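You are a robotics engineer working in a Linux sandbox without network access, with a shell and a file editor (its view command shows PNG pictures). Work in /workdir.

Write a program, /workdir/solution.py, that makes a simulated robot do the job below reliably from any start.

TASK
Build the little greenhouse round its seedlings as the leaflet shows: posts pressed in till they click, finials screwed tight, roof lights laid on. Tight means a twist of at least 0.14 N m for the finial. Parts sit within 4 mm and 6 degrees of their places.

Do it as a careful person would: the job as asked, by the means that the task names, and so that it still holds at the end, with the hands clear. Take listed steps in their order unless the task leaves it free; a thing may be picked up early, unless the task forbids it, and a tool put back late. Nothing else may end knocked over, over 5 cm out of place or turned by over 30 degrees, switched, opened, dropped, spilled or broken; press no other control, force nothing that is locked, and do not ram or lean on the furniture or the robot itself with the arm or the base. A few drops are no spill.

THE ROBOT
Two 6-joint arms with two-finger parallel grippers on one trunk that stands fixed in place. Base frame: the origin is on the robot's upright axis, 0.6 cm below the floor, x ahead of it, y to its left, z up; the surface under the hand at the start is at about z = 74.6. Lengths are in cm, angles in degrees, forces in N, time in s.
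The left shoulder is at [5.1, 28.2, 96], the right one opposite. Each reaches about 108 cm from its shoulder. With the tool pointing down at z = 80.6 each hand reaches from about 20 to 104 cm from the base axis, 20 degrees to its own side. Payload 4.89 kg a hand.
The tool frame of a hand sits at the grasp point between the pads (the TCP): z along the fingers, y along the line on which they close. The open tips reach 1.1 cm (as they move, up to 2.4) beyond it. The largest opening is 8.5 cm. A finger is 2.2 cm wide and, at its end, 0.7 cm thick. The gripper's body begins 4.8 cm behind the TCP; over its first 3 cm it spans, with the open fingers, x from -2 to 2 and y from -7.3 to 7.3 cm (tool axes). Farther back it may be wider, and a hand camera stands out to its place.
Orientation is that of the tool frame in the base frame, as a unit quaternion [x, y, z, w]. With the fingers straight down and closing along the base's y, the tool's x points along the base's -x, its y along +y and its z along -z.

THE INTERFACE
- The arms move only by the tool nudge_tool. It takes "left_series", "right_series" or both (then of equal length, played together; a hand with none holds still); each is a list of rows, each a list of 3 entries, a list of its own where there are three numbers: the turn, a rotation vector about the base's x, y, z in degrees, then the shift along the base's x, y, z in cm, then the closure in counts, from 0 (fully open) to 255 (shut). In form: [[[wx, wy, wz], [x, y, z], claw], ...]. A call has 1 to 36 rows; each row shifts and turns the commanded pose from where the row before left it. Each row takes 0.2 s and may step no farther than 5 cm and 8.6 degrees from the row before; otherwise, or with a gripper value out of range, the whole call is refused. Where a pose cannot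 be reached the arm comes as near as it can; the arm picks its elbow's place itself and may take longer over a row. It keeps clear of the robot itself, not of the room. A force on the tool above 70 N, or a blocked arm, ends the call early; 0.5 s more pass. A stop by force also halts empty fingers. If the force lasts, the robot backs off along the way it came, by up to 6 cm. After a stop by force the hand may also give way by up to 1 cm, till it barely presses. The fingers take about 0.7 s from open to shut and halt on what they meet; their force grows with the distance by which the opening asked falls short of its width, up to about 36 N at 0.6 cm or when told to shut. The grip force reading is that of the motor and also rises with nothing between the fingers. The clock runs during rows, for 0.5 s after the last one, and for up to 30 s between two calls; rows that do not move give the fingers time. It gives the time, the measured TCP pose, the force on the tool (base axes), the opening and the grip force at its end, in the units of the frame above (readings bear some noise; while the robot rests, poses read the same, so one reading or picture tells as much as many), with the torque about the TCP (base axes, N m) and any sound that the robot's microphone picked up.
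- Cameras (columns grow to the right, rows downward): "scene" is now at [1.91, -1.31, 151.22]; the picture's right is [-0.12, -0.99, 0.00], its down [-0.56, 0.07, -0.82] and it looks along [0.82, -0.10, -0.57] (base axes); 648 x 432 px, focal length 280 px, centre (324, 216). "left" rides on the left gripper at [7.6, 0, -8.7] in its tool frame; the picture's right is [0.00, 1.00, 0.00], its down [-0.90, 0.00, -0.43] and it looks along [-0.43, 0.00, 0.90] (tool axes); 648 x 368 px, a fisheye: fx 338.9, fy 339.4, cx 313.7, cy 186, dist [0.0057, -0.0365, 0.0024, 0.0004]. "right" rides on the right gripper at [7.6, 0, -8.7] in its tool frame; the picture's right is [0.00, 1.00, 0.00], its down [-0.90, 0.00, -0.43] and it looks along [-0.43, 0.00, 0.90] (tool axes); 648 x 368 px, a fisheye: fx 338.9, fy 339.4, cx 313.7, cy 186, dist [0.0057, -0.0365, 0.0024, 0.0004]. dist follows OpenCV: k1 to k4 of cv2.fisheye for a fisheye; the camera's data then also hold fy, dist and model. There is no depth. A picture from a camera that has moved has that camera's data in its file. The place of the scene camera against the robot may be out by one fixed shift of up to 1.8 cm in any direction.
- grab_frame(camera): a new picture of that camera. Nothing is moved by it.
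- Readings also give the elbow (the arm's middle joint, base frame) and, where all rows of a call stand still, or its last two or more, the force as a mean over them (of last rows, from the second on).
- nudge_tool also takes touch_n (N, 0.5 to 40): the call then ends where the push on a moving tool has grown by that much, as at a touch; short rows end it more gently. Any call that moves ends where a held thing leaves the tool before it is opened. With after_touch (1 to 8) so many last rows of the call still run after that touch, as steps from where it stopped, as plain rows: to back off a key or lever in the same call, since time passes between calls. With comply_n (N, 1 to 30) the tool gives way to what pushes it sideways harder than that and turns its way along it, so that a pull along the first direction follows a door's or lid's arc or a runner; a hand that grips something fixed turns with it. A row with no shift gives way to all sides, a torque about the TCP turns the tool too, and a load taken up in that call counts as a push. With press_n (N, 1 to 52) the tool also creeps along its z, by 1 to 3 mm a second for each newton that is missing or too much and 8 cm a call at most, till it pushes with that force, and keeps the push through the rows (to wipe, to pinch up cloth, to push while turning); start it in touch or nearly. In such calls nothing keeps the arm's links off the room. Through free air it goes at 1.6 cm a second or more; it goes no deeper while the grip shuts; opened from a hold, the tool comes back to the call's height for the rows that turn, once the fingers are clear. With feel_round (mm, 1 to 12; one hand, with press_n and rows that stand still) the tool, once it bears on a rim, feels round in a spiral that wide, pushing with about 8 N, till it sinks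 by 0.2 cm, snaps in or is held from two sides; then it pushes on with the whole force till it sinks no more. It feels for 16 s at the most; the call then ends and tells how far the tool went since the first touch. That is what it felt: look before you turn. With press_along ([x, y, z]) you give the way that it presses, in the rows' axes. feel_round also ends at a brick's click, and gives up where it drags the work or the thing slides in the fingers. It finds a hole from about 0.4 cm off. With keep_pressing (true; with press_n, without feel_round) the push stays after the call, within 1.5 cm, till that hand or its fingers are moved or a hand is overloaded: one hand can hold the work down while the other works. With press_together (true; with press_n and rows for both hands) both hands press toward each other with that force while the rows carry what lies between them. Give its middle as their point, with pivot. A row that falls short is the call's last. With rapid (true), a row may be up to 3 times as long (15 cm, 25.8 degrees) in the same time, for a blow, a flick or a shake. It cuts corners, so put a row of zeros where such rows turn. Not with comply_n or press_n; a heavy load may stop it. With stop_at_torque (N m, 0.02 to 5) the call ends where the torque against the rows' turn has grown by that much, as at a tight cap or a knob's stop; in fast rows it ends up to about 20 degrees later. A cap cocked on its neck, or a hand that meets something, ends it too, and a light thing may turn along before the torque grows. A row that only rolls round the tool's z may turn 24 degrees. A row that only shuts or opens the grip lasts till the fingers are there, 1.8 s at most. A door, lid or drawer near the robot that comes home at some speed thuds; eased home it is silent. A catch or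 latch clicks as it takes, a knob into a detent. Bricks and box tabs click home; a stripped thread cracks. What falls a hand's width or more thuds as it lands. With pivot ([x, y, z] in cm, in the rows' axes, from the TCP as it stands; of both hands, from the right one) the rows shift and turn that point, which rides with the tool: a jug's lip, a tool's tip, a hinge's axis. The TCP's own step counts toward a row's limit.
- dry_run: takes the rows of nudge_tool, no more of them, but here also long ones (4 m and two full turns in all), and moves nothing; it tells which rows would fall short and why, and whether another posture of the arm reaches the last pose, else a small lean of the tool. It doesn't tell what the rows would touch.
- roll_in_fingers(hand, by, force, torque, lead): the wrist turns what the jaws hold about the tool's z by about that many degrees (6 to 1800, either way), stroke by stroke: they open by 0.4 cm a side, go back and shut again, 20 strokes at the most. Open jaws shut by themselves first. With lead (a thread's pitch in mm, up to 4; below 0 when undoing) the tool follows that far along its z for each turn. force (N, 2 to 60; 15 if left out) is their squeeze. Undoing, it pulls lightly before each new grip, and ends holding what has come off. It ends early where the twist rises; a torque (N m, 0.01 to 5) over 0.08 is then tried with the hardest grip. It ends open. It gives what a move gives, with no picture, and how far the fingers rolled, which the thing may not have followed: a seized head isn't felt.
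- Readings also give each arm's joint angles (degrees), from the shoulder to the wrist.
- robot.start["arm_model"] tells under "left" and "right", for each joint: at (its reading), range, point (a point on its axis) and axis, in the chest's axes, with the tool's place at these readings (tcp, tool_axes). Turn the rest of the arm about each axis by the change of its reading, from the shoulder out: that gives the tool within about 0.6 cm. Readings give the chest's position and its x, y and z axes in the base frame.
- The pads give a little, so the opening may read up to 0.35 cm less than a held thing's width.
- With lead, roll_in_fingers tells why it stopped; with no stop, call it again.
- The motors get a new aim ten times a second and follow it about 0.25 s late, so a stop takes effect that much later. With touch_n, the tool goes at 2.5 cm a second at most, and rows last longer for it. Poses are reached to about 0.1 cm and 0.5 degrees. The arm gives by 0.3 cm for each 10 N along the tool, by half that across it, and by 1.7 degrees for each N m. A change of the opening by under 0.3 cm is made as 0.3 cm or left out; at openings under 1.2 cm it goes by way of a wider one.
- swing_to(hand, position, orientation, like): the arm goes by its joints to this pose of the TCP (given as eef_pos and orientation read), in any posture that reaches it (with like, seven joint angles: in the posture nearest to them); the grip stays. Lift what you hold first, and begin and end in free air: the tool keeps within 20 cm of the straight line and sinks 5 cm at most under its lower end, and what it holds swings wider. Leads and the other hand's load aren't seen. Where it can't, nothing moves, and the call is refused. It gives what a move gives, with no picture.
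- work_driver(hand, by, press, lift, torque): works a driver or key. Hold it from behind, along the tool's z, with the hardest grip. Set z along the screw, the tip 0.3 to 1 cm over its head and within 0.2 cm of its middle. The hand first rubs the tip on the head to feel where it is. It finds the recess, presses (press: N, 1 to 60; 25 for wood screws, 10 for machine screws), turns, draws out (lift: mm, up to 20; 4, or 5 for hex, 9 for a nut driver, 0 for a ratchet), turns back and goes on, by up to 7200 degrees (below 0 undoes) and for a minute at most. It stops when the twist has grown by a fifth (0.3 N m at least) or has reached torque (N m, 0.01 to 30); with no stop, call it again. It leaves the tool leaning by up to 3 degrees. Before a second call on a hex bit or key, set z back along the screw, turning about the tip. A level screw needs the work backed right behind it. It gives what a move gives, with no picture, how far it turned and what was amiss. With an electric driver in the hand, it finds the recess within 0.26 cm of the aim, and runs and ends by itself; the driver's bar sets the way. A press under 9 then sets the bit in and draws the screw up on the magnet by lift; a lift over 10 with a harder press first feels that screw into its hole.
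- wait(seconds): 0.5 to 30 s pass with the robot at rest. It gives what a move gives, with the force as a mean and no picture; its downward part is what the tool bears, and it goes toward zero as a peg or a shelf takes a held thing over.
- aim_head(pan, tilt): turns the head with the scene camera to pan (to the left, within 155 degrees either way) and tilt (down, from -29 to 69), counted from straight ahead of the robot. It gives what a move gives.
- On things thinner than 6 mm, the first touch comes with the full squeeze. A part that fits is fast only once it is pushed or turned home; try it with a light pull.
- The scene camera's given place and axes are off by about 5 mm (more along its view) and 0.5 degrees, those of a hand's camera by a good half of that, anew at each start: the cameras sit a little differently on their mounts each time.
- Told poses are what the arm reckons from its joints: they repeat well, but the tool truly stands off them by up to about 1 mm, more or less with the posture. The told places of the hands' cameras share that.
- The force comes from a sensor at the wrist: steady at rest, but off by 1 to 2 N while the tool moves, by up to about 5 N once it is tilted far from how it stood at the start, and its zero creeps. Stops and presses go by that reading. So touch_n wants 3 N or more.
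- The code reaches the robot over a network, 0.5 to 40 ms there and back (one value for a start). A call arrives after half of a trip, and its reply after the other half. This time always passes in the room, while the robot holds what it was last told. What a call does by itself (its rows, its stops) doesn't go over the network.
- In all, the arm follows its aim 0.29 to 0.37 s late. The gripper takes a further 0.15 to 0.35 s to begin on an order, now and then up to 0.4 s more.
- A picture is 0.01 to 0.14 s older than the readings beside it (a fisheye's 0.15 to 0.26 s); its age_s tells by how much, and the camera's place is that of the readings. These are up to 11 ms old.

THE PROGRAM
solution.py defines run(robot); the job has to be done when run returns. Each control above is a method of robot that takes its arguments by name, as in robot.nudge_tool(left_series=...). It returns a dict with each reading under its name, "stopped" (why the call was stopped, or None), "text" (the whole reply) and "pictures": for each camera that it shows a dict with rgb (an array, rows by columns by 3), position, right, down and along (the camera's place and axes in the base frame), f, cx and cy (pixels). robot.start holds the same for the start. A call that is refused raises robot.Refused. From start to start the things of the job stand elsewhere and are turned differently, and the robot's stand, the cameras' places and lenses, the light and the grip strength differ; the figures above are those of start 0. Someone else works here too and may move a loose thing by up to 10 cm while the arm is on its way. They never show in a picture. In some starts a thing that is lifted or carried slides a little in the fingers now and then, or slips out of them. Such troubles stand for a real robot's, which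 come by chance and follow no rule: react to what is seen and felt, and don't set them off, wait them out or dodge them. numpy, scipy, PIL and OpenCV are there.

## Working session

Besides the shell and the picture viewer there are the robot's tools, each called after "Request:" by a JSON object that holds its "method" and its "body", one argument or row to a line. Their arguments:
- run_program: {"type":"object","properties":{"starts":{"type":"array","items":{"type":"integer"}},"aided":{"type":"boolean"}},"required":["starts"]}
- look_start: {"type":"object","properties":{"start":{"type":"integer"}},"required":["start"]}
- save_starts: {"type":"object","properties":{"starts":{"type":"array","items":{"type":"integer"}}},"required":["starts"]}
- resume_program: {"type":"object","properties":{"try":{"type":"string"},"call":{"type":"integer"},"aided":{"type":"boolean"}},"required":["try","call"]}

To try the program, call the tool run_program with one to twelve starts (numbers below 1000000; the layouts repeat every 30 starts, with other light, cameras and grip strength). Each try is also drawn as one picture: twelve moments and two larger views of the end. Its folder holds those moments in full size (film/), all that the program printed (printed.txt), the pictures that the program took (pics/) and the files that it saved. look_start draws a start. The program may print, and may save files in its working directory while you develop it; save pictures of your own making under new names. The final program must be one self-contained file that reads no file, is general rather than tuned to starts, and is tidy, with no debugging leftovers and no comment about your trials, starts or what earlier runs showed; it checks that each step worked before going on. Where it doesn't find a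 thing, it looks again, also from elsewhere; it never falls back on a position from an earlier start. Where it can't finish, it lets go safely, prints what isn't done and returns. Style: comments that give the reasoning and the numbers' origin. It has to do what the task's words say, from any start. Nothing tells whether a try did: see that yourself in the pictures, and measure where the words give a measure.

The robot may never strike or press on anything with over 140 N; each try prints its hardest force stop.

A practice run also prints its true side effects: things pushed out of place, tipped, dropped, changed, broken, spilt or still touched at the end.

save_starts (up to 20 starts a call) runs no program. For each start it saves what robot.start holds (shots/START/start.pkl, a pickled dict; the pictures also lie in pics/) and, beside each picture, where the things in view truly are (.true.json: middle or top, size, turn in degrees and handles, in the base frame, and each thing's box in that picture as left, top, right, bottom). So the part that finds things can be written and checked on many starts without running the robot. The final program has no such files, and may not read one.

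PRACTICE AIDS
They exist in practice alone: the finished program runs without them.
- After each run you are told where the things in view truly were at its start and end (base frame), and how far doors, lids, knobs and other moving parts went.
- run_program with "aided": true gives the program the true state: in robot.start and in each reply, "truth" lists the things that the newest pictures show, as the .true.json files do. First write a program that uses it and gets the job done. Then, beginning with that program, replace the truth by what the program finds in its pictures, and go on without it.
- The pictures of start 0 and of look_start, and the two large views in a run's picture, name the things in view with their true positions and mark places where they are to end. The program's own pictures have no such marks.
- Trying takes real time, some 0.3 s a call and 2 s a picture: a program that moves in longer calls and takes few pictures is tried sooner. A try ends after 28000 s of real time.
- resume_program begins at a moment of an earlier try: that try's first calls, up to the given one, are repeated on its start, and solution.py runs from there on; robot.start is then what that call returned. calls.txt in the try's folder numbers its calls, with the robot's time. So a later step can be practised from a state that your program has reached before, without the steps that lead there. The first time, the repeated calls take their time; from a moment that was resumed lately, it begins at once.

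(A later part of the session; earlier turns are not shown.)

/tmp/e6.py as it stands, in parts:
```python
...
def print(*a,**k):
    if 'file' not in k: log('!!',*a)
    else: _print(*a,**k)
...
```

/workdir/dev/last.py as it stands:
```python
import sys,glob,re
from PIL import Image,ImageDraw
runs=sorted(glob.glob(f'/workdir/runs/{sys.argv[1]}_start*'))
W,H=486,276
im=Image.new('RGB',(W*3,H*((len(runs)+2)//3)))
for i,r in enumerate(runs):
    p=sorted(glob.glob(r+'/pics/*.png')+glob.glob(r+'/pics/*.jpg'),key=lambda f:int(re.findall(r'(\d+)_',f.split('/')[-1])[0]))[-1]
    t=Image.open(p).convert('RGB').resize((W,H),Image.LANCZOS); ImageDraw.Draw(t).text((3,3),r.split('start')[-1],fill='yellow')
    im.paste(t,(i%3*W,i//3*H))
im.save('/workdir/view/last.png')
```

View /workdir/view/last.png

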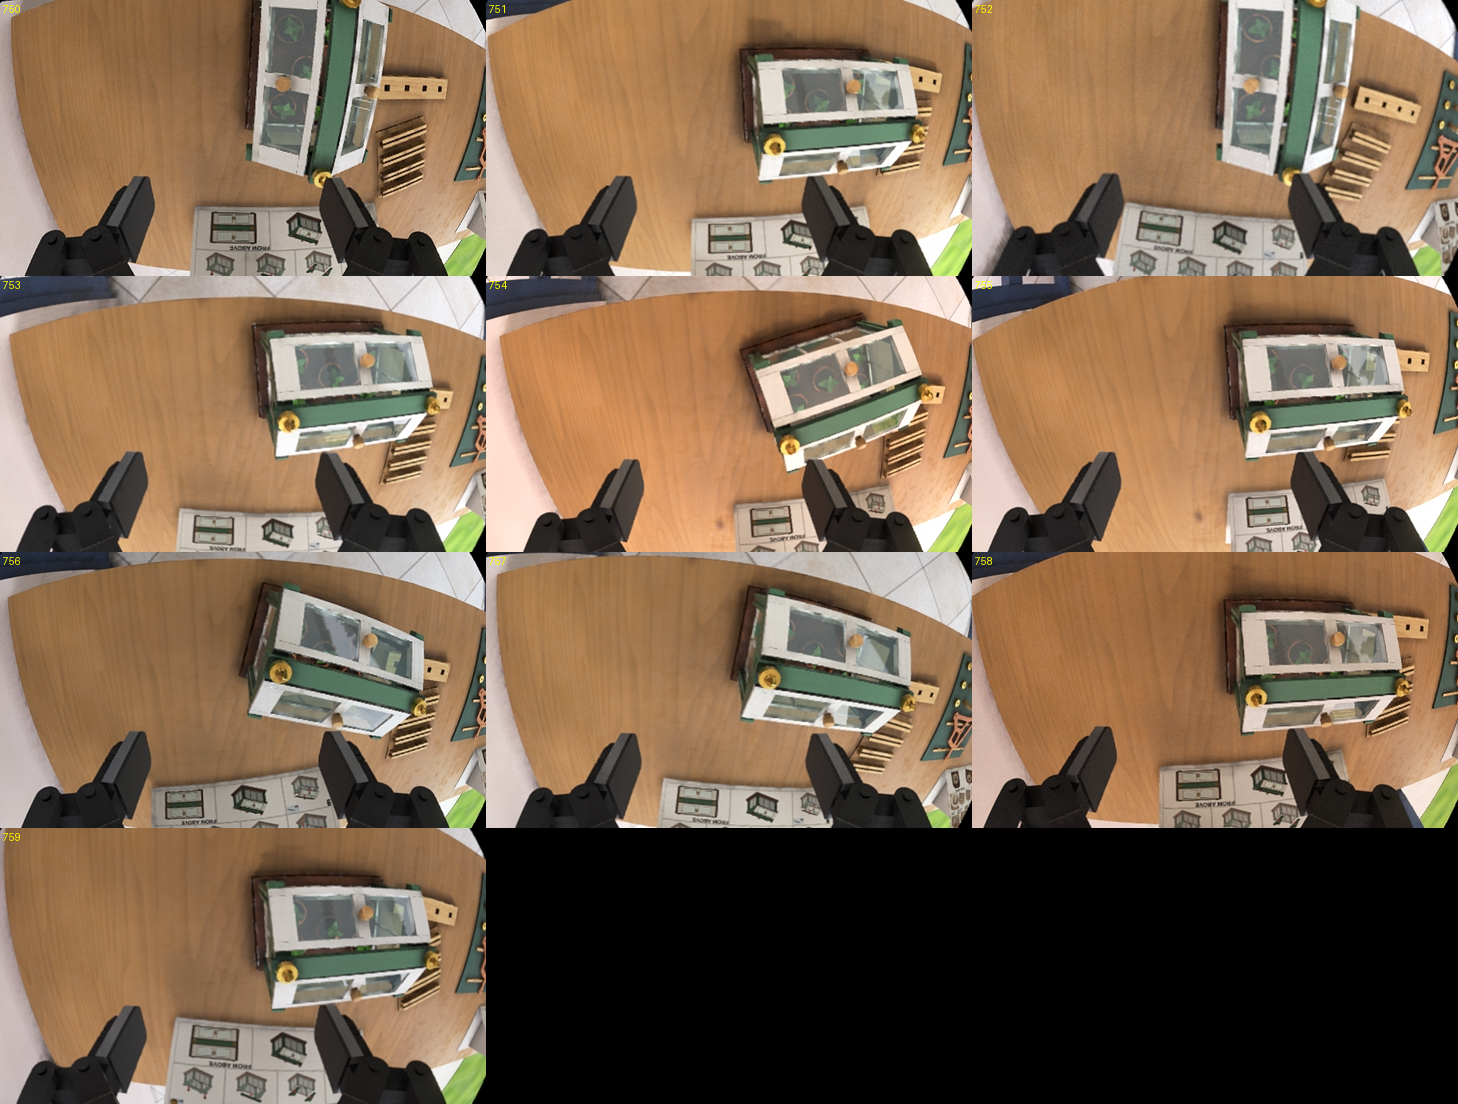

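Request:
{"method": "run_program", "body": {
  "starts": [760,761,762,763,764,765,766,767,768,769]
}}

```text
start 760: the program ran to its end; ended at 1289 s after 590 calls; force stops 0; side effects: none; picture: runs/050_start760/film.png
truly, at the start (base frame, cm): greenhouse plinth middle [80.3, -13.9, 74.7], turned -98.0 degrees; potted seedling middle [63.8, -34.6, 76.6], turned -177.0 degrees; potted seedling middle [95.1, -13.0, 76.6], turned -81.0 degrees; potted seedling middle [73.0, -60.9, 76.6], turned 58.0 degrees; potted seedling middle [72.3, -39.9, 76.6], turned 107.0 degrees; potted seedling middle [67.6, -51.3, 76.6], turned 117.0 degrees; long pane middle [99.0, 6.9, 79.1], turned -98.0 degrees; short pane middle [90.1, 8.2, 79.1], turned -98.0 degrees; long pane middle [94.5, 7.6, 79.1], turned -98.0 degrees; short pane middle [85.6, 8.8, 79.1], turned -98.0 degrees; gable middle [64.4, 6.3, 76.8], turned 22.0 degrees; roof light middle [82.0, -45.0, 74.9], turned -93.0 degrees; gable middle [72.8, 12.2, 76.8], turned -2.0 degrees; roof light middle [94.4, -47.9, 74.9], turned -98.0 degrees; ridge beam middle [62.8, -18.5, 74.0], turned -100.0 degrees; corner post middle [78.6, 23.4, 80.1], turned -91.0 degrees
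truly, at the end (base frame, cm): greenhouse plinth middle [70.6, -12.2, 74.7], turned -97.0 degrees; potted seedling middle [67.1, -17.8, 77.8], turned -168.0 degrees; potted seedling middle [68.5, -6.0, 77.8], turned 47.0 degrees; potted seedling middle [70.5, -12.2, 77.8], turned 98.0 degrees; potted seedling middle [72.7, -18.6, 77.8], turned 86.0 degrees; potted seedling middle [74.1, -6.5, 77.8], turned 154.0 degrees; long pane middle [64.3, -11.5, 80.9], turned -97.0 degrees; short pane middle [71.7, -2.5, 80.9], turned -7.0 degrees; long pane middle [76.8, -12.9, 80.9], turned -97.0 degrees; short pane middle [69.4, -21.9, 80.9], turned -7.0 degrees; gable middle [71.6, -2.5, 89.2], turned 83.0 degrees; roof light middle [65.6, -11.5, 89.4], turned -97.0 degrees; gable middle [69.4, -21.9, 89.2], turned -96.0 degrees; roof light middle [75.4, -12.7, 89.4], turned -97.0 degrees; ridge beam middle [70.5, -12.2, 91.2], turned -97.0 degrees; corner post middle [65.4, -1.7, 80.7], turned -97.0 degrees
The greenhouse is built.

start 761: the program ran to its end; ended at 1343 s after 591 calls; force stops 0; side effects: none; picture: runs/050_start761/film.png
truly, at the start (base frame, cm): greenhouse plinth middle [92.7, -2.6, 76.0], turned 93.0 degrees; potted seedling middle [68.9, -24.7, 77.9], turned -177.0 degrees; potted seedling middle [76.9, 3.7, 77.9], turned 40.0 degrees; potted seedling middle [66.5, -31.4, 77.9], turned 180.0 degrees; potted seedling middle [77.8, -36.6, 77.9], turned -41.0 degrees; potted seedling middle [72.8, -17.6, 77.9], turned -118.0 degrees; long pane middle [98.0, 26.8, 80.3], turned -96.0 degrees; short pane middle [89.0, 27.8, 80.3], turned -96.0 degrees; long pane middle [93.5, 27.3, 80.3], turned -96.0 degrees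; short pane middle [84.5, 28.3, 80.3], turned -96.0 degrees; gable middle [65.3, 30.9, 78.0], turned -12.0 degrees; roof light middle [86.2, -30.1, 76.2], turned -91.0 degrees; gable middle [71.9, 31.6, 78.0], turned -3.0 degrees; roof light middle [102.5, -28.2, 76.2], turned -102.0 degrees; ridge beam middle [68.3, 9.2, 75.3], turned 102.0 degrees; corner post middle [77.5, 37.2, 81.4], turned -89.0 degrees
truly, at the end (base frame, cm): greenhouse plinth middle [77.5, 3.2, 76.0], turned 80.0 degrees; potted seedling middle [73.6, -2.2, 79.1], turned 173.0 degrees; potted seedling middle [75.8, 9.6, 79.1], turned 29.0 degrees; potted seedling middle [81.3, 8.6, 79.1], turned -160.0 degrees; potted seedling middle [79.2, -3.3, 79.1], turned -80.0 degrees; potted seedling middle [77.5, 3.3, 79.1], turned -112.0 degrees; long pane middle [71.3, 4.4, 82.1], turned -101.0 degrees; short pane middle [75.7, -6.5, 82.1], turned -10.0 degrees; long pane middle [83.7, 2.1, 82.1], turned -100.0 degrees; short pane middle [79.2, 12.8, 82.1], turned -10.0 degrees; gable middle [75.7, -6.4, 90.4], turned -101.0 degrees; roof light middle [72.6, 4.0, 90.6], turned -101.0 degrees; gable middle [79.3, 12.8, 90.4], turned -100.0 degrees; roof light middle [82.3, 2.3, 90.6], turned -101.0 degrees; ridge beam middle [77.5, 3.2, 92.4], turned -100.0 degrees; corner post middle [85.4, 11.7, 82.0], turned 169.0 degrees
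the beam has slipped out; trying again
the beam has slipped out; trying again
The greenhouse is built.

start 762: the program ran to its end; ended at 1333 s after 588 calls; force stops 0; side effects: none; picture: runs/050_start762/film.png
truly, at the start (base frame, cm): greenhouse plinth middle [82.0, 2.1, 74.3], turned -175.0 degrees; potted seedling middle [71.8, -25.6, 76.2], turned 34.0 degrees; potted seedling middle [93.5, -17.1, 76.2], turned -71.0 degrees; potted seedling middle [69.6, -50.0, 76.2], turned 75.0 degrees; potted seedling middle [80.8, -11.7, 76.2], turned 52.0 degrees; potted seedling middle [64.4, -23.6, 76.2], turned -10.0 degrees; long pane middle [96.8, 22.1, 78.7], turned -97.0 degrees; short pane middle [87.9, 23.2, 78.7], turned -97.0 degrees; long pane middle [92.4, 22.7, 78.7], turned -97.0 degrees; short pane middle [83.4, 23.8, 78.7], turned -97.0 degrees; gable middle [64.6, 14.9, 76.4], turned 4.0 degrees; roof light middle [83.8, -33.4, 74.5], turned -96.0 degrees; gable middle [69.1, 23.1, 76.4], turned 11.0 degrees; roof light middle [96.3, -33.3, 74.5], turned -99.0 degrees; ridge beam middle [66.7, -7.0, 73.6], turned -86.0 degrees; corner post middle [75.5, 34.9, 79.7], turned -88.0 degrees
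truly, at the end (base frame, cm): greenhouse plinth middle [71.8, 1.8, 74.3], turned -176.0 degrees; potted seedling middle [66.2, -1.5, 77.4], turned 53.0 degrees; potted seedling middle [77.6, 5.0, 77.4], turned -22.0 degrees; potted seedling middle [78.1, -0.6, 77.4], turned 94.0 degrees; potted seedling middle [65.6, 4.2, 77.4], turned -18.0 degrees; long pane middle [71.4, 8.1, 80.5], turned 4.0 degrees; short pane middle [81.6, 2.6, 80.5], turned -86.0 degrees; long pane middle [72.3, -4.5, 80.5], turned 4.0 degrees; short pane middle [62.1, 1.1, 80.5], turned -86.0 degrees; gable middle [62.1, 1.1, 88.8], turned 4.0 degrees; roof light middle [72.3, -3.1, 89.0], turned -176.0 degrees; gable middle [81.6, 2.5, 88.8], turned 4.0 degrees; roof light middle [71.6, 6.8, 89.0], turned 4.0 degrees; ridge beam middle [71.9, 1.8, 90.8], turned -175.0 degrees; corner post middle [62.5, -5.2, 80.4], turned -176.0 degrees; corner post middle [61.6, 7.3, 80.4], turned -86.0 degrees
the beam has slipped out; trying again
The greenhouse is built.

start 763: the program ran to its end; ended at 1306 s after 599 calls; force stops 0; side effects: none; picture: runs/050_start763/film.png
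truly, at the start (base frame, cm): greenhouse plinth middle [82.8, -14.2, 74.4], turned -4.0 degrees; potted seedling middle [80.6, -33.3, 76.3], turned 127.0 degrees; potted seedling middle [66.0, -35.6, 76.3], turned -40.0 degrees; potted seedling middle [69.8, -53.1, 76.3], turned -9.0 degrees; potted seedling middle [58.3, -38.0, 76.3], turned 12.0 degrees; potted seedling middle [66.1, -44.8, 76.3], turned 132.0 degrees; long pane middle [98.7, 11.9, 78.8], turned -91.0 degrees; short pane middle [89.7, 12.2, 78.8], turned -91.0 degrees; long pane middle [94.2, 12.0, 78.8], turned -91.0 degrees; short pane middle [85.2, 12.3, 78.8], turned -91.0 degrees; gable middle [73.0, 13.9, 76.5], turned 171.0 degrees; roof light middle [77.8, -48.9, 74.6], turned 83.0 degrees; gable middle [87.1, 28.0, 76.5], turned 94.0 degrees; roof light middle [95.0, -49.7, 74.6], turned 27.0 degrees; ridge beam middle [61.4, -13.5, 73.7], turned -100.0 degrees; corner post middle [78.4, 15.7, 79.8], turned -95.0 degrees
truly, at the end (base frame, cm): greenhouse plinth middle [78.7, -15.7, 74.4], turned -17.0 degrees; potted seedling middle [85.3, -14.8, 77.5], turned 140.0 degrees; potted seedling middle [73.8, -11.3, 77.5], turned -57.0 degrees; potted seedling middle [72.1, -16.6, 77.5], turned 48.0 degrees; potted seedling middle [83.6, -20.3, 77.5], turned -50.0 degrees; potted seedling middle [78.7, -15.8, 77.5], turned 159.0 degrees; long pane middle [80.5, -9.7, 80.6], turned -17.0 degrees; short pane middle [69.3, -12.8, 80.6], turned -107.0 degrees; long pane middle [76.8, -21.7, 80.6], turned -17.0 degrees; short pane middle [88.0, -18.7, 80.6], turned -107.0 degrees; gable middle [88.1, -18.6, 88.9], turned 163.0 degrees; roof light middle [77.2, -20.5, 89.1], turned 163.0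 degrees; gable middle [69.3, -12.9, 88.9], turned -17.0 degrees; roof light middle [80.1, -11.0, 89.1], turned 163.0 degrees; ridge beam middle [78.6, -15.7, 90.9], turned 163.0 degrees; corner post middle [71.2, -6.8, 80.5], turned -107.0 degrees
the finial is not where it was; trying again
The greenhouse is built.

start 764: the program ran to its end; ended at 1167 s after 514 calls; force stops 0; side effects: none; picture: runs/050_start764/film.png
truly, at the start (base frame, cm): greenhouse plinth middle [80.1, 5.1, 75.4], turned 110.0 degrees; potted seedling middle [74.6, -14.6, 77.3], turned -178.0 degrees; potted seedling middle [68.7, -19.7, 77.3], turned 10.0 degrees; potted seedling middle [68.0, -28.6, 77.3], turned -15.0 degrees; potted seedling middle [67.6, -43.2, 77.3], turned 177.0 degrees; potted seedling middle [92.8, -14.4, 77.3], turned -93.0 degrees; long pane middle [95.4, 33.1, 79.8], turned -88.0 degrees; short pane middle [86.4, 32.7, 79.8], turned -88.0 degrees; long pane middle [90.9, 32.9, 79.8], turned -88.0 degrees; short pane middle [81.9, 32.5, 79.8], turned -88.0 degrees; gable middle [60.8, 42.0, 77.5], turned -1.0 degrees; roof light middle [83.6, -23.6, 75.6], turned -82.0 degrees; gable middle [65.7, 30.9, 77.5], turned 7.0 degrees; roof light middle [95.3, -29.6, 75.6], turned 92.0 degrees; ridge beam middle [63.6, 4.6, 74.7], turned -78.0 degrees; corner post middle [74.9, 40.1, 80.8], turned -87.0 degrees
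truly, at the end (base frame, cm): greenhouse plinth middle [78.1, 7.0, 75.4], turned 96.0 degrees; potted seedling middle [81.5, 1.3, 78.5], turned -172.0 degrees; potted seedling middle [78.1, 6.9, 78.5], turned -14.0 degrees; potted seedling middle [75.9, 0.7, 78.5], turned 7.0 degrees; potted seedling middle [80.3, 13.2, 78.5], turned -133.0 degrees; potted seedling middle [74.7, 12.7, 78.5], turned -115.0 degrees; long pane middle [71.8, 6.3, 81.6], turned -84.0 degrees; short pane middle [79.1, -2.8, 81.6], turned -174.0 degrees; long pane middle [84.3, 7.7, 81.6], turned -84.0 degrees; short pane middle [77.1, 16.7, 81.6], turned -174.0 degrees; gable middle [77.1, 16.7, 89.9], turned -84.0 degrees; roof light middle [73.1, 6.5, 90.1], turned -84.0 degrees; gable middle [79.1, -2.7, 89.9], turned 95.0 degrees; roof light middle [83.0, 7.5, 90.1], turned 96.0 degrees; ridge beam middle [78.0, 7.0, 91.9], turned -84.0 degrees; corner post middle [85.3, -2.1, 81.4], turned -174.0 degrees
the roof light has slid in the fingers; trying again
The greenhouse is built.

start 765: the program ran to its end; ended at 1254 s after 548 calls; force stops 0; side effects: none; picture: runs/050_start765/film.png
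truly, at the start (base frame, cm): greenhouse plinth middle [87.0, -7.1, 74.9], turned -177.0 degrees; potted seedling middle [102.0, -49.2, 76.8], turned -2.0 degrees; potted seedling middle [75.0, -31.6, 76.8], turned -59.0 degrees; potted seedling middle [84.2, -55.8, 76.8], turned 101.0 degrees; potted seedling middle [78.2, -23.2, 76.8], turned 165.0 degrees; potted seedling middle [75.8, -52.8, 76.8], turned -65.0 degrees; long pane middle [96.1, 20.9, 79.3], turned -88.0 degrees; short pane middle [87.1, 20.5, 79.3], turned -88.0 degrees; long pane middle [91.6, 20.7, 79.3], turned -88.0 degrees; short pane middle [82.6, 20.3, 79.3], turned -88.0 degrees; gable middle [65.5, 15.0, 77.0], turned 3.0 degrees; roof light middle [85.2, -40.3, 75.1], turned -79.0 degrees; gable middle [70.1, 19.7, 77.0], turned 3.0 degrees; roof light middle [100.3, -31.4, 75.1], turned -82.0 degrees; ridge beam middle [64.4, -13.9, 74.2], turned -80.0 degrees; corner post middle [74.5, 25.6, 80.3], turned -84.0 degrees
truly, at the end (base frame, cm): greenhouse plinth middle [75.1, -8.9, 74.9], turned -162.0 degrees; potted seedling middle [80.1, -4.5, 78.0], turned -90.0 degrees; potted seedling middle [68.6, -8.1, 78.0], turned -100.0 degrees; potted seedling middle [81.8, -9.7, 78.0], turned 164.0 degrees; potted seedling middle [70.3, -13.3, 78.0], turned 167.0 degrees; potted seedling middle [75.2, -8.9, 78.0], turned -32.0 degrees; long pane middle [73.2, -2.9, 81.1], turned 17.0 degrees; short pane middle [65.8, -11.8, 81.1], turned -73.0 degrees; long pane middle [77.0, -14.9, 81.1], turned 18.0 degrees; short pane middle [84.5, -5.9, 81.1], turned -73.0 degrees; gable middle [84.4, -5.9, 89.4], turned 17.0 degrees; roof light middle [76.7, -13.6, 89.6], turned -162.0 degrees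; gable middle [65.8, -11.8, 89.4], turned -163.0 degrees; roof light middle [73.6, -4.1, 89.6], turned 18.0 degrees; ridge beam middle [75.2, -8.8, 91.4], turned -162.0 degrees; corner post middle [63.9, -5.8, 80.9], turned -163.0 degrees
The greenhouse is built.

start 766: the program ran to its end; ended at 1209 s after 526 calls; force stops 0; side effects: none; picture: runs/050_start766/film.png
truly, at the start (base frame, cm): greenhouse plinth middle [80.6, 12.5, 75.2], turned -82.0 degrees; potted seedling middle [97.6, 4.3, 77.1], turned 14.0 degrees; potted seedling middle [76.0, -10.0, 77.1], turned 147.0 degrees; potted seedling middle [69.7, -23.4, 77.1], turned -24.0 degrees; potted seedling middle [82.3, -39.8, 77.1], turned 68.0 degrees; potted seedling middle [66.8, -12.9, 77.1], turned -50.0 degrees; long pane middle [94.6, 36.2, 79.6], turned -88.0 degrees; short pane middle [85.6, 35.8, 79.6], turned -88.0 degrees; long pane middle [90.1, 36.0, 79.6], turned -88.0 degrees; short pane middle [81.1, 35.6, 79.6], turned -88.0 degrees; gable middle [61.9, 41.3, 77.3], turned 9.0 degrees; roof light middle [87.4, -19.4, 75.4], turned -87.0 degrees; gable middle [66.9, 37.2, 77.3], turned 6.0 degrees; roof light middle [106.0, -16.3, 75.4], turned -167.0 degrees; ridge beam middle [63.3, 9.9, 74.5], turned 86.0 degrees; corner post middle [71.0, 45.0, 80.6], turned -79.0 degrees
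truly, at the end (base frame, cm): greenhouse plinth middle [80.6, 12.6, 75.2], turned -82.0 degrees; potted seedling middle [76.9, 18.1, 78.3], turned 22.0 degrees; potted seedling middle [80.6, 12.6, 78.3], turned 171.0 degrees; potted seedling middle [78.7, 6.2, 78.3], turned -122.0 degrees; potted seedling middle [82.6, 18.9, 78.3], turned 120.0 degrees; potted seedling middle [84.3, 7.1, 78.3], turned 18.0 degrees; long pane middle [74.4, 11.7, 81.4], turned -82.0 degrees; short pane middle [79.2, 22.3, 81.4], turned -172.0 degrees; long pane middle [86.9, 13.5, 81.4], turned 98.0 degrees; short pane middle [82.1, 2.9, 81.4], turned -172.0 degrees; gable middle [82.1, 2.9, 89.7], turned 98.0 degrees; roof light middle [85.6, 13.3, 89.9], turned -81.0 degrees; gable middle [79.2, 22.3, 89.7], turned -82.0 degrees; roof light middle [75.7, 12.0, 89.9], turned -81.0 degrees; ridge beam middle [80.6, 12.6, 91.7], turned 99.0 degrees; corner post middle [75.8, 2.0, 81.2], turned -172.0 degrees
the pot is not where it was; trying again
the short pane has slipped out; trying again
The greenhouse is built.

start 767: the program ran to its end; ended at 1428 s after 627 calls; force stops 0; side effects: none; picture: runs/050_start767/film.png
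truly, at the start (base frame, cm): greenhouse plinth middle [86.5, -23.3, 74.7], turned -114.0 degrees; potted seedling middle [68.1, -50.7, 76.6], turned -26.0 degrees; potted seedling middle [70.3, -60.4, 76.6], turned -167.0 degrees; potted seedling middle [68.9, -42.8, 76.6], turned 100.0 degrees; potted seedling middle [59.9, -22.0, 76.6], turned -83.0 degrees; potted seedling middle [63.0, -62.0, 76.6], turned -36.0 degrees; long pane middle [99.1, 2.8, 79.0], turned -97.0 degrees; short pane middle [90.2, 3.8, 79.0], turned -97.0 degrees; long pane middle [94.7, 3.3, 79.0], turned -97.0 degrees; short pane middle [85.7, 4.4, 79.0], turned -97.0 degrees; gable middle [81.4, 20.8, 76.8], turned -91.0 degrees; roof light middle [81.2, -51.3, 74.9], turned -93.0 degrees; gable middle [71.0, -1.6, 76.8], turned -3.0 degrees; roof light middle [95.4, -60.4, 74.9], turned 62.0 degrees; ridge beam middle [65.1, -20.4, 74.0], turned -93.0 degrees; corner post middle [78.5, 14.1, 80.1], turned -98.0 degrees
truly, at the end (base frame, cm): greenhouse plinth middle [80.2, -18.8, 74.7], turned -41.0 degrees; potted seedling middle [77.5, -12.8, 77.8], turned -23.0 degrees; potted seedling middle [80.3, -18.8, 77.8], turned -133.0 degrees; potted seedling middle [74.0, -16.9, 77.8], turned 133.0 degrees; potted seedling middle [83.0, -24.8, 77.8], turned -17.0 degrees; potted seedling middle [86.7, -20.6, 77.8], turned -4.0 degrees; long pane middle [76.1, -23.5, 80.8], turned 139.0 degrees; short pane middle [72.9, -12.4, 80.8], turned 49.0 degrees; long pane middle [84.3, -14.0, 80.8], turned 139.0 degrees; short pane middle [87.6, -25.3, 80.8], turned -131.0 degrees; gable middle [72.9, -12.4, 89.2], turned -41.0 degrees; roof light middle [83.5, -15.1, 89.4], turned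 -41.0 degrees; gable middle [87.7, -25.2, 89.2], turned 139.0 degrees; roof light middle [77.0, -22.5, 89.4], turned -41.0 degrees; ridge beam middle [80.2, -18.8, 91.2], turned 139.0 degrees; corner post middle [68.7, -17.1, 80.7], turned -131.0 degrees
the short pane does not go in; trying again
The greenhouse is built.

start 768: the program ran to its end; ended at 1188 s after 516 calls; force stops 0; side effects: none; picture: runs/050_start768/film.png
truly, at the start (base frame, cm): greenhouse plinth middle [81.7, -10.8, 75.4], turned -82.0 degrees; potted seedling middle [100.0, -33.4, 77.3], turned -70.0 degrees; potted seedling middle [96.8, -20.8, 77.3], turned 61.0 degrees; potted seedling middle [76.3, -29.7, 77.3], turned -93.0 degrees; potted seedling middle [76.9, -41.9, 77.3], turned -21.0 degrees; potted seedling middle [66.6, -32.9, 77.3], turned -70.0 degrees; long pane middle [98.4, 20.2, 79.7], turned -96.0 degrees; short pane middle [89.4, 21.1, 79.7], turned -96.0 degrees; long pane middle [93.9, 20.7, 79.7], turned -96.0 degrees; short pane middle [85.0, 21.6, 79.7], turned -96.0 degrees; gable middle [65.1, 17.7, 77.5], turned -12.0 degrees; roof light middle [85.0, -40.2, 75.6], turned -88.0 degrees; gable middle [71.0, 19.4, 77.5], turned 3.0 degrees; roof light middle [98.4, -54.0, 75.6], turned 92.0 degrees; ridge beam middle [67.8, -17.3, 74.7], turned -91.0 degrees; corner post middle [76.2, 23.3, 80.8], turned -85.0 degrees
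truly, at the end (base frame, cm): greenhouse plinth middle [72.1, -8.8, 75.4], turned -98.0 degrees; potted seedling middle [70.2, -2.5, 78.5], turned 72.0 degrees; potted seedling middle [75.6, -3.3, 78.5], turned 69.0 degrees; potted seedling middle [72.1, -8.8, 78.5], turned -71.0 degrees; potted seedling middle [68.6, -14.3, 78.5], turned 16.0 degrees; potted seedling middle [74.2, -15.2, 78.5], turned -107.0 degrees; long pane middle [65.8, -8.0, 81.5], turned -98.0 degrees; short pane middle [70.8, -18.5, 81.5], turned -8.0 degrees; long pane middle [78.4, -9.6, 81.5], turned -98.0 degrees; short pane middle [73.4, 0.9, 81.5], turned -8.0 degrees; gable middle [70.9, -18.5, 89.9], turned -98.0 degrees; roof light middle [77.0, -9.4, 90.0], turned -97.0 degrees; gable middle [73.4, 0.9, 89.9], turned -98.0 degrees; roof light middle [67.2, -8.2, 90.0], turned -97.0 degrees; ridge beam middle [72.1, -8.7, 91.8], turned -97.0 degrees; corner post middle [67.1, 1.8, 81.4], turned -98.0 degrees
The greenhouse is built.

start 769: the program ran to its end; ended at 1252 s after 554 calls; force stops 0; side effects: none; picture: runs/050_start769/film.png
truly, at the start (base frame, cm): greenhouse plinth middle [86.5, -3.0, 74.7], turned 18.0 degrees; potted seedling middle [69.3, -23.5, 76.6], turned 98.0 degrees; potted seedling middle [77.9, -32.4, 76.6], turned -56.0 degrees; potted seedling middle [66.4, -31.1, 76.6], turned 44.0 degrees; potted seedling middle [88.4, -44.9, 76.6], turned -106.0 degrees; potted seedling middle [75.0, -41.4, 76.6], turned -98.0 degrees; long pane middle [98.0, 29.8, 79.1], turned -95.0 degrees; short pane middle [89.1, 30.6, 79.1], turned -95.0 degrees; long pane middle [93.6, 30.2, 79.1], turned -95.0 degrees; short pane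 middle [84.6, 31.0, 79.1], turned -95.0 degrees; gable middle [66.6, 19.7, 76.8], turned -8.0 degrees; roof light middle [88.0, -29.5, 74.9], turned -87.0 degrees; gable middle [71.2, 27.3, 76.8], turned 3.0 degrees; roof light middle [101.2, -28.7, 74.9], turned -73.0 degrees; ridge beam middle [67.1, -4.9, 74.0], turned -85.0 degrees; corner post middle [76.1, 37.2, 80.1], turned -90.0 degrees
truly, at the end (base frame, cm): greenhouse plinth middle [76.4, 0.9, 74.7], turned 48.0 degrees; potted seedling middle [70.3, -1.7, 77.8], turned 69.0 degrees; potted seedling middle [76.4, 0.9, 77.8], turned -39.0 degrees; potted seedling middle [82.5, 3.5, 77.8], turned 62.0 degrees; potted seedling middle [78.4, 7.1, 77.8], turned 18.0 degrees; potted seedling middle [74.6, -5.4, 77.8], turned -35.0 degrees; long pane middle [71.7, 5.1, 80.9], turned 48.0 degrees; short pane middle [83.0, 8.1, 80.9], turned -42.0 degrees; long pane middle [81.1, -3.4, 80.9], turned 48.0 degrees; short pane middle [69.8, -6.3, 80.9], turned -42.0 degrees; gable middle [83.0, 8.2, 89.2], turned -132.0 degrees; roof light middle [80.0, -2.6, 89.4], turned -132.0 degrees; gable middle [69.9, -6.4, 89.2], turned 47.0 degrees; roof light middle [72.7, 4.2, 89.4], turned 48.0 degrees; ridge beam middle [76.4, 0.8, 91.2], turned -132.0 degrees; corner post middle [78.3, 12.4, 80.8], turned 138.0 degrees
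The greenhouse is built.
```

```bash
cd /workdir && python dev/last.py 050 && ls runs/050_start762 && ls runs/050_start762/film && ls runs/050_start762/pics | grep png | wc -l && cat dev/mont.py && ls runs/050_start762/pics | grep png | tr '\n' ' '
```

```text
calls.txt
film
film.png
pics
printed.txt
solution.py
00_0s.png
01_68s.png
02_102s.png
03_149s.png
04_209s.png
05_293s.png
06_405s.png
07_562s.png
08_772s.png
09_944s.png
10_1144s.png
11_1333s.png
131
import sys,glob,json
from PIL import Image,ImageDraw
fs=sys.argv[1:]
W,H=648,368
im=Image.new('RGB',(W*2,H*((len(fs)+1)//2)))
for i,f in enumerate(fs):
    r,n=f.split(':'); ps=sorted(glob.glob(f'/workdir/runs/{r}/pics/*.png'))
    p=min(ps,key=lambda p:abs(int(p.split('/')[-1].split('_')[0])-int(n)))
    t=Image.open(p).convert('RGB').resize((W,H)); ImageDraw.Draw(t).text((3,3),r+' '+p.split('/')[-1],fill='yellow')
    im.paste(t,(i%2*W,i//2*H)); print(p.split('/')[-1],json.load(open(p[:-3]+'json')).get('position'))
im.save('/workdir/view/m.png')
000_left.png 000_right.png 000_scene.png 002_left.png 004_right.png 008_right.png 011_right.png 013_right.png 016_right.png 020_left.png 022_left.png 025_left.png 027_left.png 031_right.png 034_right.png 047_right.png 049_right.png 052_right.png 054_right.png 057_right.png 059_right.png 062_right.png 064_right.png 079_right.png 082_right.png 096_right.png 098_right.png 112_right.png 115_right.png 126_left.png 128_left.png 130_left.png 132_left.png 134_left.png 142_left.png 145_left.png 156_left.png 159_right.png 161_right.png 169_right.png 171_right.png 182_right.png 184_right.png 186_right.png 193_right.png 195_right.png 203_right.png 205_right.png 207_right.png 214_right.png 216_right.png 225_right.png 227_right.png 229_right.png 235_right.png 237_right.png 245_right.png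 249_left.png 251_left.png 258_left.png 263_left.png 274_left.png 276_left.png 283_left.png 287_left.png 297_left.png 299_left.png 305_left.png 310_left.png 318_left.png 320_left.png 328_left.png 332_left.png 340_left.png 342_left.png 351_left.png 353_left.png 355_left.png 357_left.png 359_left.png 366_left.png 370_left.png 385_left.png 387_left.png 389_left.png 395_left.png 399_left.png 412_left.png 414_left.png 416_left.png 423_left.png 427_left.png 441_left.png 444_left.png 446_left.png 452_left.png 456_left.png 468_left.png 470_left.png 472_left.png 478_left.png 482_left.png 493_left.png 495_left.png 497_left.png 503_left.png 507_left.png 514_left.png 518_right.png 520_right.png 526_right.png 530_right.png 540_right.png 544_left.png 546_left.png 552_left.png 556_left.png 573_right.png 575_right.png 582_right.png 586_right.png 600_right.png 602_right.png 608_right.png 610_right.png 620_right.png 622_right.png 624_right.png 630_right.png 632_right.png 643_right.png 
```

View /workdir/view/last.png

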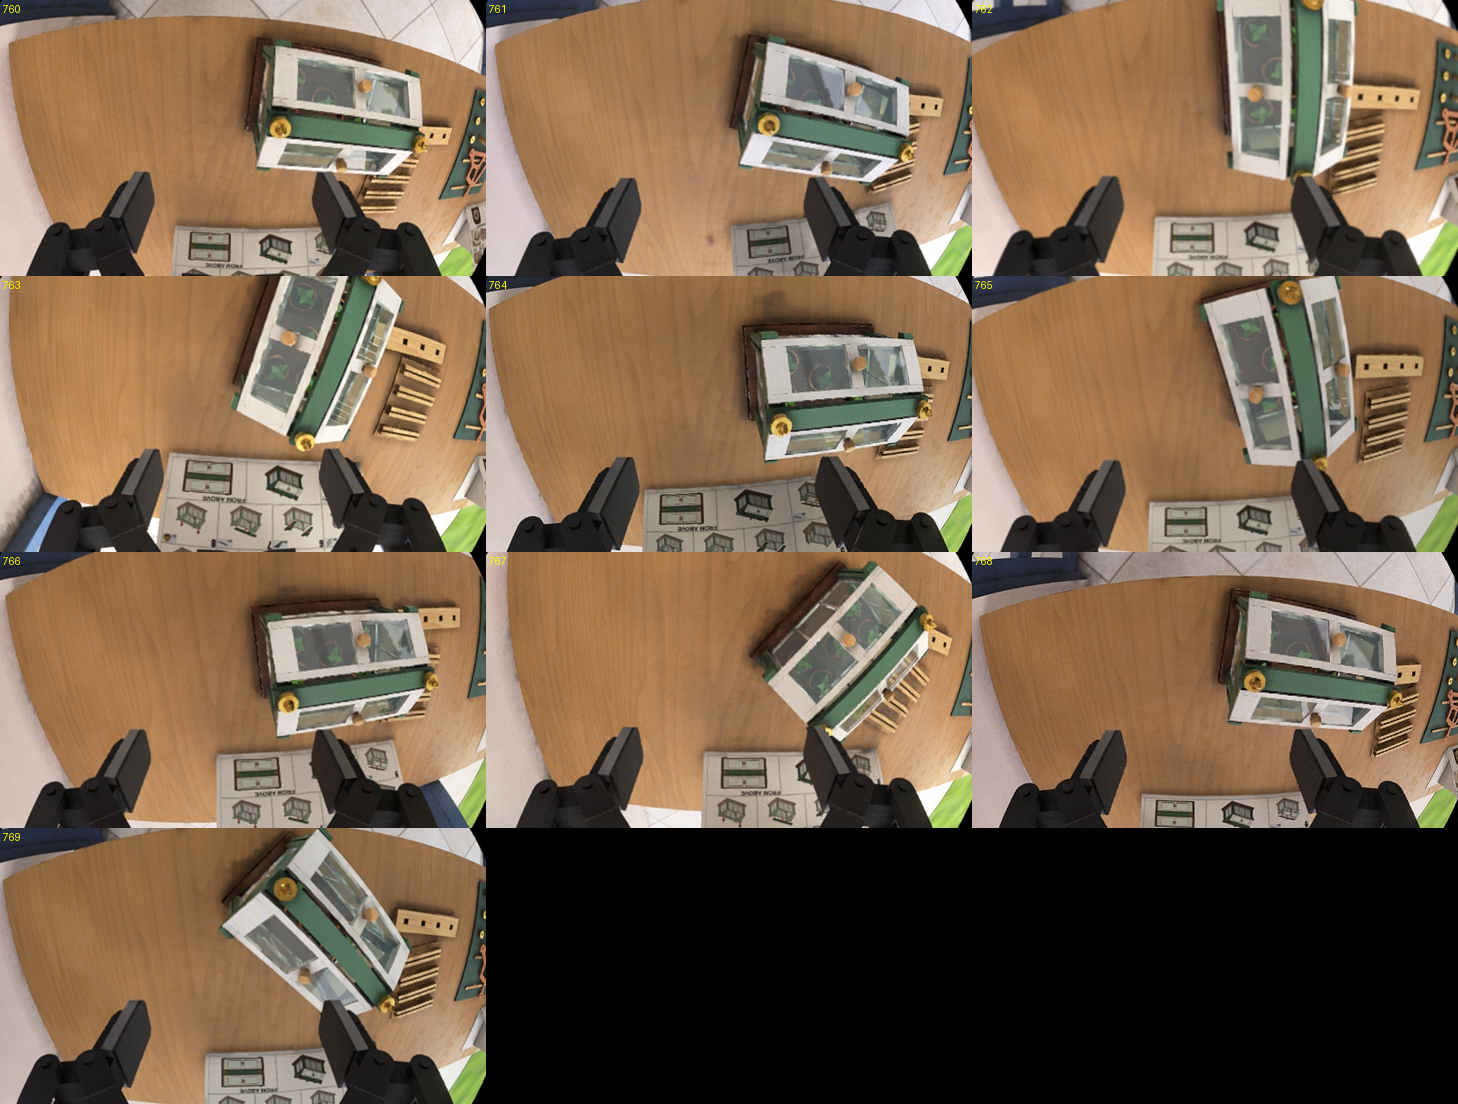

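View /workdir/runs/050_start762/film.png

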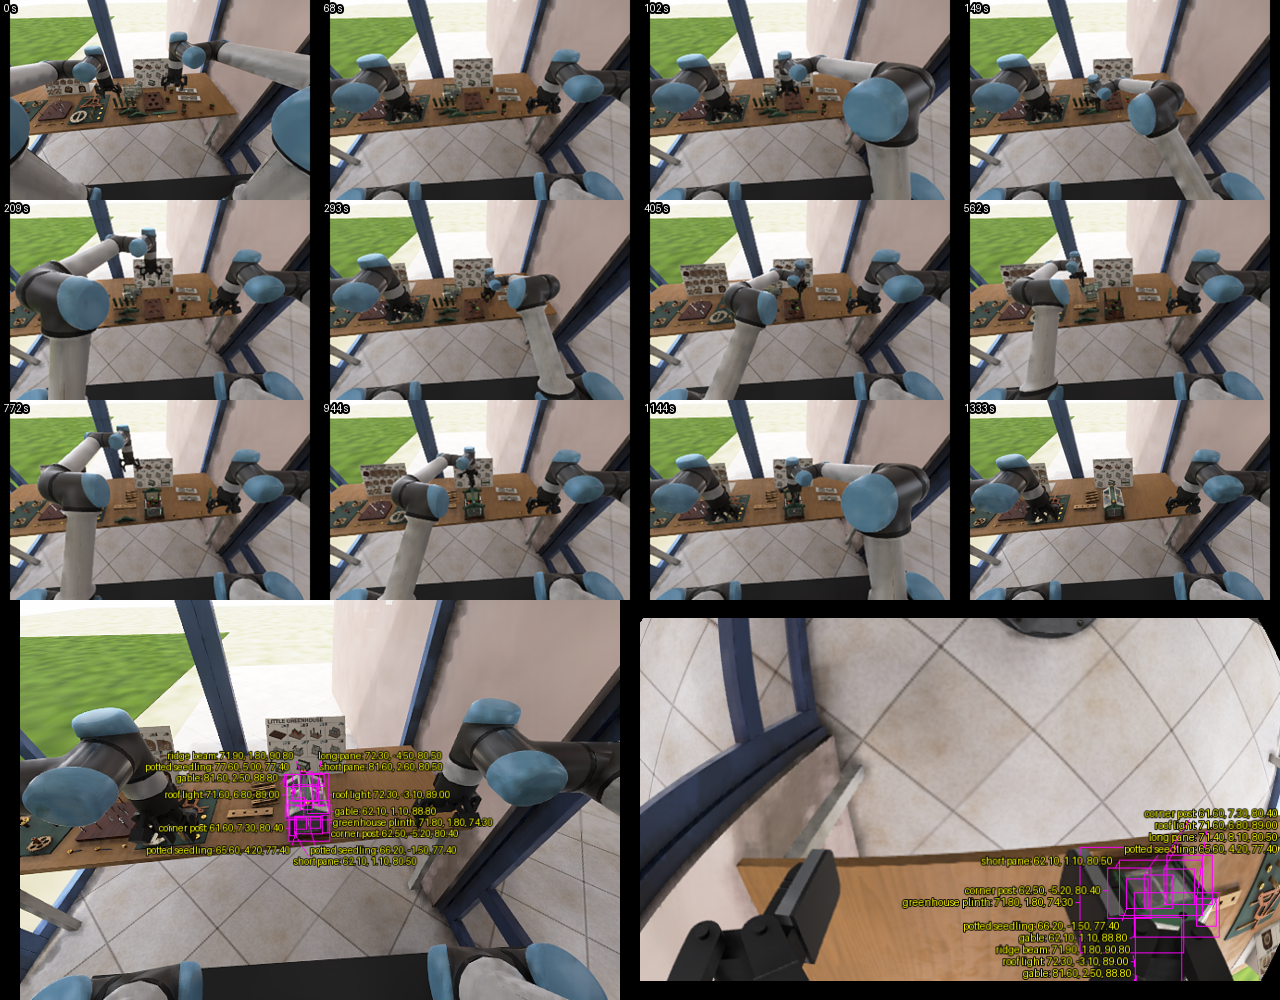

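```bash
cd /workdir && python dev/mont.py 050_start762:245 050_start762:456 050_start762:530 050_start762:608
cat > /tmp/meas.py <<'E'
import numpy as np
# true end lists of run 050: plinth, then (kind, x, y, z, turn)
D={760:((70.6,-12.2,74.7,-97),"p 67.1 -17.8 77.8 0;p 68.5 -6.0 77.8 0;p 70.5 -12.2 77.8 0;p 72.7 -18.6 77.8 0;p 74.1 -6.5 77.8 0;L 64.3 -11.5 80.9 -97;S 71.7 -2.5 80.9 -7;L 76.8 -12.9 80.9 -97;S 69.4 -21.9 80.9 -7;g 71.6 -2.5 89.2 83;r 65.6 -11.5 89.4 -97;g 69.4 -21.9 89.2 -96;r 75.4 -12.7 89.4 -97;b 70.5 -12.2 91.2 -97;c 65.4 -1.7 80.7 -97"),
761:((77.5,3.2,76.0,80),"p 73.6 -2.2 79.1 0;p 75.8 9.6 79.1 0;p 81.3 8.6 79.1 0;p 79.2 -3.3 79.1 0;p 77.5 3.3 79.1 0;L 71.3 4.4 82.1 -101;S 75.7 -6.5 82.1 -10;L 83.7 2.1 82.1 -100;S 79.2 12.8 82.1 -10;g 75.7 -6.4 90.4 -101;r 72.6 4.0 90.6 -101;g 79.3 12.8 90.4 -100;r 82.3 2.3 90.6 -101;b 77.5 3.2 92.4 -100;c 85.4 11.7 82.0 169"),
762:((71.8,1.8,74.3,-176),"p 66.2 -1.5 77.4 0;p 77.6 5.0 77.4 0;p 78.1 -0.6 77.4 0;p 65.6 4.2 77.4 0;L 71.4 8.1 80.5 4;S 81.6 2.6 80.5 -86;L 72.3 -4.5 80.5 4;S 62.1 1.1 80.5 -86;g 62.1 1.1 88.8 4;r 72.3 -3.1 89.0 -176;g 81.6 2.5 88.8 4;r 71.6 6.8 89.0 4;b 71.9 1.8 90.8 -175;c 62.5 -5.2 80.4 -176;c 61.6 7.3 80.4 -86"),
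763:((78.7,-15.7,74.4,-17),"p 85.3 -14.8 77.5 0;p 73.8 -11.3 77.5 0;p 72.1 -16.6 77.5 0;p 83.6 -20.3 77.5 0;p 78.7 -15.8 77.5 0;L 80.5 -9.7 80.6 -17;S 69.3 -12.8 80.6 -107;L 76.8 -21.7 80.6 -17;S 88.0 -18.7 80.6 -107;g 88.1 -18.6 88.9 163;r 77.2 -20.5 89.1 163;g 69.3 -12.9 88.9 -17;r 80.1 -11.0 89.1 163;b 78.6 -15.7 90.9 163;c 71.2 -6.8 80.5 -107"),
764:((78.1,7.0,75.4,96),"p 81.5 1.3 78.5 0;p 78.1 6.9 78.5 0;p 75.9 0.7 78.5 0;p 80.3 13.2 78.5 0;p 74.7 12.7 78.5 0;L 71.8 6.3 81.6 -84;S 79.1 -2.8 81.6 -174;L 84.3 7.7 81.6 -84;S 77.1 16.7 81.6 -174;g 77.1 16.7 89.9 -84;r 73.1 6.5 90.1 -84;g 79.1 -2.7 89.9 95;r 83.0 7.5 90.1 96;b 78.0 7.0 91.9 -84;c 85.3 -2.1 81.4 -174"),
765:((75.1,-8.9,74.9,-162),"p 80.1 -4.5 78.0 0;p 68.6 -8.1 78.0 0;p 81.8 -9.7 78.0 0;p 70.3 -13.3 78.0 0;p 75.2 -8.9 78.0 0;L 73.2 -2.9 81.1 17;S 65.8 -11.8 81.1 -73;L 77.0 -14.9 81.1 18;S 84.5 -5.9 81.1 -73;g 84.4 -5.9 89.4 17;r 76.7 -13.6 89.6 -162;g 65.8 -11.8 89.4 -163;r 73.6 -4.1 89.6 18;b 75.2 -8.8 91.4 -162;c 63.9 -5.8 80.9 -163"),
766:((80.6,12.6,75.2,-82),"p 76.9 18.1 78.3 0;p 80.6 12.6 78.3 0;p 78.7 6.2 78.3 0;p 82.6 18.9 78.3 0;p 84.3 7.1 78.3 0;L 74.4 11.7 81.4 -82;S 79.2 22.3 81.4 -172;L 86.9 13.5 81.4 98;S 82.1 2.9 81.4 -172;g 82.1 2.9 89.7 98;r 85.6 13.3 89.9 -81;g 79.2 22.3 89.7 -82;r 75.7 12.0 89.9 -81;b 80.6 12.6 91.7 99;c 75.8 2.0 81.2 -172"),
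767:((80.2,-18.8,74.7,-41),"p 77.5 -12.8 77.8 0;p 80.3 -18.8 77.8 0;p 74.0 -16.9 77.8 0;p 83.0 -24.8 77.8 0;p 86.7 -20.6 77.8 0;L 76.1 -23.5 80.8 139;S 72.9 -12.4 80.8 49;L 84.3 -14.0 80.8 139;S 87.6 -25.3 80.8 -131;g 72.9 -12.4 89.2 -41;r 83.5 -15.1 89.4 -41;g 87.7 -25.2 89.2 139;r 77.0 -22.5 89.4 -41;b 80.2 -18.8 91.2 139;c 68.7 -17.1 80.7 -131"),
768:((72.1,-8.8,75.4,-98),"p 70.2 -2.5 78.5 0;p 75.6 -3.3 78.5 0;p 72.1 -8.8 78.5 0;p 68.6 -14.3 78.5 0;p 74.2 -15.2 78.5 0;L 65.8 -8.0 81.5 -98;S 70.8 -18.5 81.5 -8;L 78.4 -9.6 81.5 -98;S 73.4 0.9 81.5 -8;g 70.9 -18.5 89.9 -98;r 77.0 -9.4 90.0 -97;g 73.4 0.9 89.9 -98;r 67.2 -8.2 90.0 -97;b 72.1 -8.7 91.8 -97;c 67.1 1.8 81.4 -98"),
769:((76.4,0.9,74.7,48),"p 70.3 -1.7 77.8 0;p 76.4 0.9 77.8 0;p 82.5 3.5 77.8 0;p 78.4 7.1 77.8 0;p 74.6 -5.4 77.8 0;L 71.7 5.1 80.9 48;S 83.0 8.1 80.9 -42;L 81.1 -3.4 80.9 48;S 69.8 -6.3 80.9 -42;g 83.0 8.2 89.2 -132;r 80.0 -2.6 89.4 -132;g 69.9 -6.4 89.2 47;r 72.7 4.2 89.4 48;b 76.4 0.8 91.2 -132;c 78.3 12.4 80.8 138")}
N={'p':[(0,0,3.1),(6,2.8,3.1)],'L':[(0,6.3,6.15)],'S':[(9.8,0,6.15)],'g':[(9.8,0,14.5)],'r':[(0,4.95,14.67)],'b':[(0,0,16.45)],'c':[(9.8,6.3,6.0)]}
for s,(P,t) in D.items():
    a=np.radians(P[3]);R=np.array([[np.cos(a),np.sin(a),0],[-np.sin(a),np.cos(a),0],[0,0,1]]);w=0;wa=0
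    for e in t.split(';'):
        k,*v=e.split();v=np.array(v,float);l=abs(R@(v[:3]-P[:3]))
        w=max(w,min(np.linalg.norm(l-n) for n in N[k]))
        if k!='p': wa=max(wa,abs((v[3]-P[3]+45)%90-45))
    print(s,'worst %.1f mm'%(10*w),wa,'deg')
E
python /tmp/meas.py
head -5 runs/050_start762/calls.txt; grep -n -i "roll_in\|stop_at_torque" runs/050_start762/calls.txt | cut -c1-400 | head -20; cmp solution.py /tmp/solution_048_clean.py && echo same
```

```text
245_right.png [71.09, -10.03, 103.54]
456_left.png [61.31, 10.53, 105.27]
530_right.png [60.9, 0.88, 103.77]
608_right.png [71.94, -0.89, 106.09]
760 worst 2.0 mm 1.0 deg
761 worst 1.5 mm 1.0 deg
762 worst 2.1 mm 1.0 deg
763 worst 1.7 mm 0 deg
764 worst 1.1 mm 1.0 deg
765 worst 2.0 mm 1.0 deg
766 worst 1.5 mm 1.0 deg
767 worst 1.8 mm 0 deg
768 worst 1.8 mm 1.0 deg
769 worst 2.1 mm 1.0 deg
1 1.7 s nudge_tool
2 1.8 s grab_frame
3 3.8 s nudge_tool
4 3.8 s grab_frame
5 6.7 s nudge_tool
510:510 944.4 s roll_in_fingers
513:513 1001.5 s roll_in_fingers
515:515 1053.6 s roll_in_fingers
537:537 1144.4 s roll_in_fingers
539:539 1200.7 s roll_in_fingers
541:541 1253.2 s roll_in_fingers
same
```

View /workdir/view/m.png

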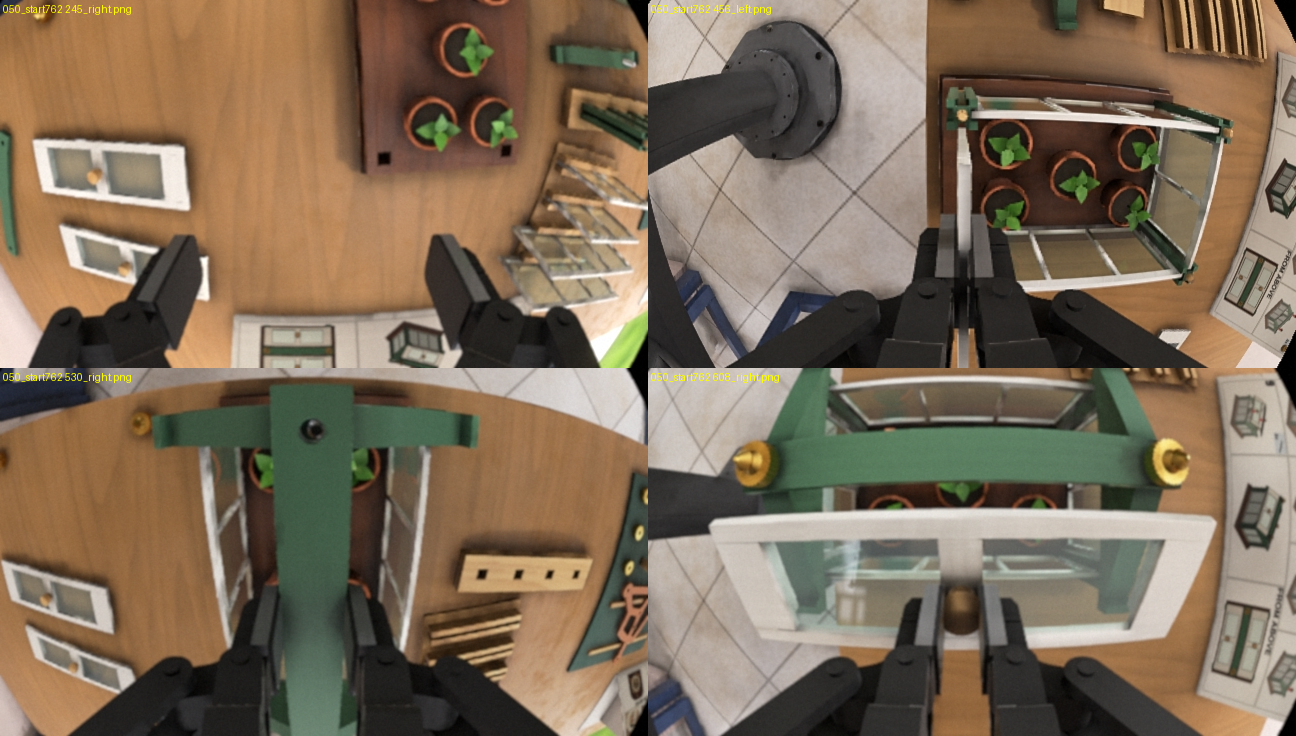

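```bash
cd /workdir && grep -n -i "torque\|click" solution.py | head -40
```

```text
7:touch. A post has to be heard to click and a finial felt to get tight; every other part is looked at
1738:        raise Trouble('the post does not click')
1746:            reply = hand.order('roll_in_fingers', hand=hand.name, by=800, force=20, torque=0.2, lead=1)
1748:            tight = 'torque asked for' in str(reply['stopped'])
1821:        if kind not in ('post', 'finial'):      # the click and the twist have shown these to be home
```

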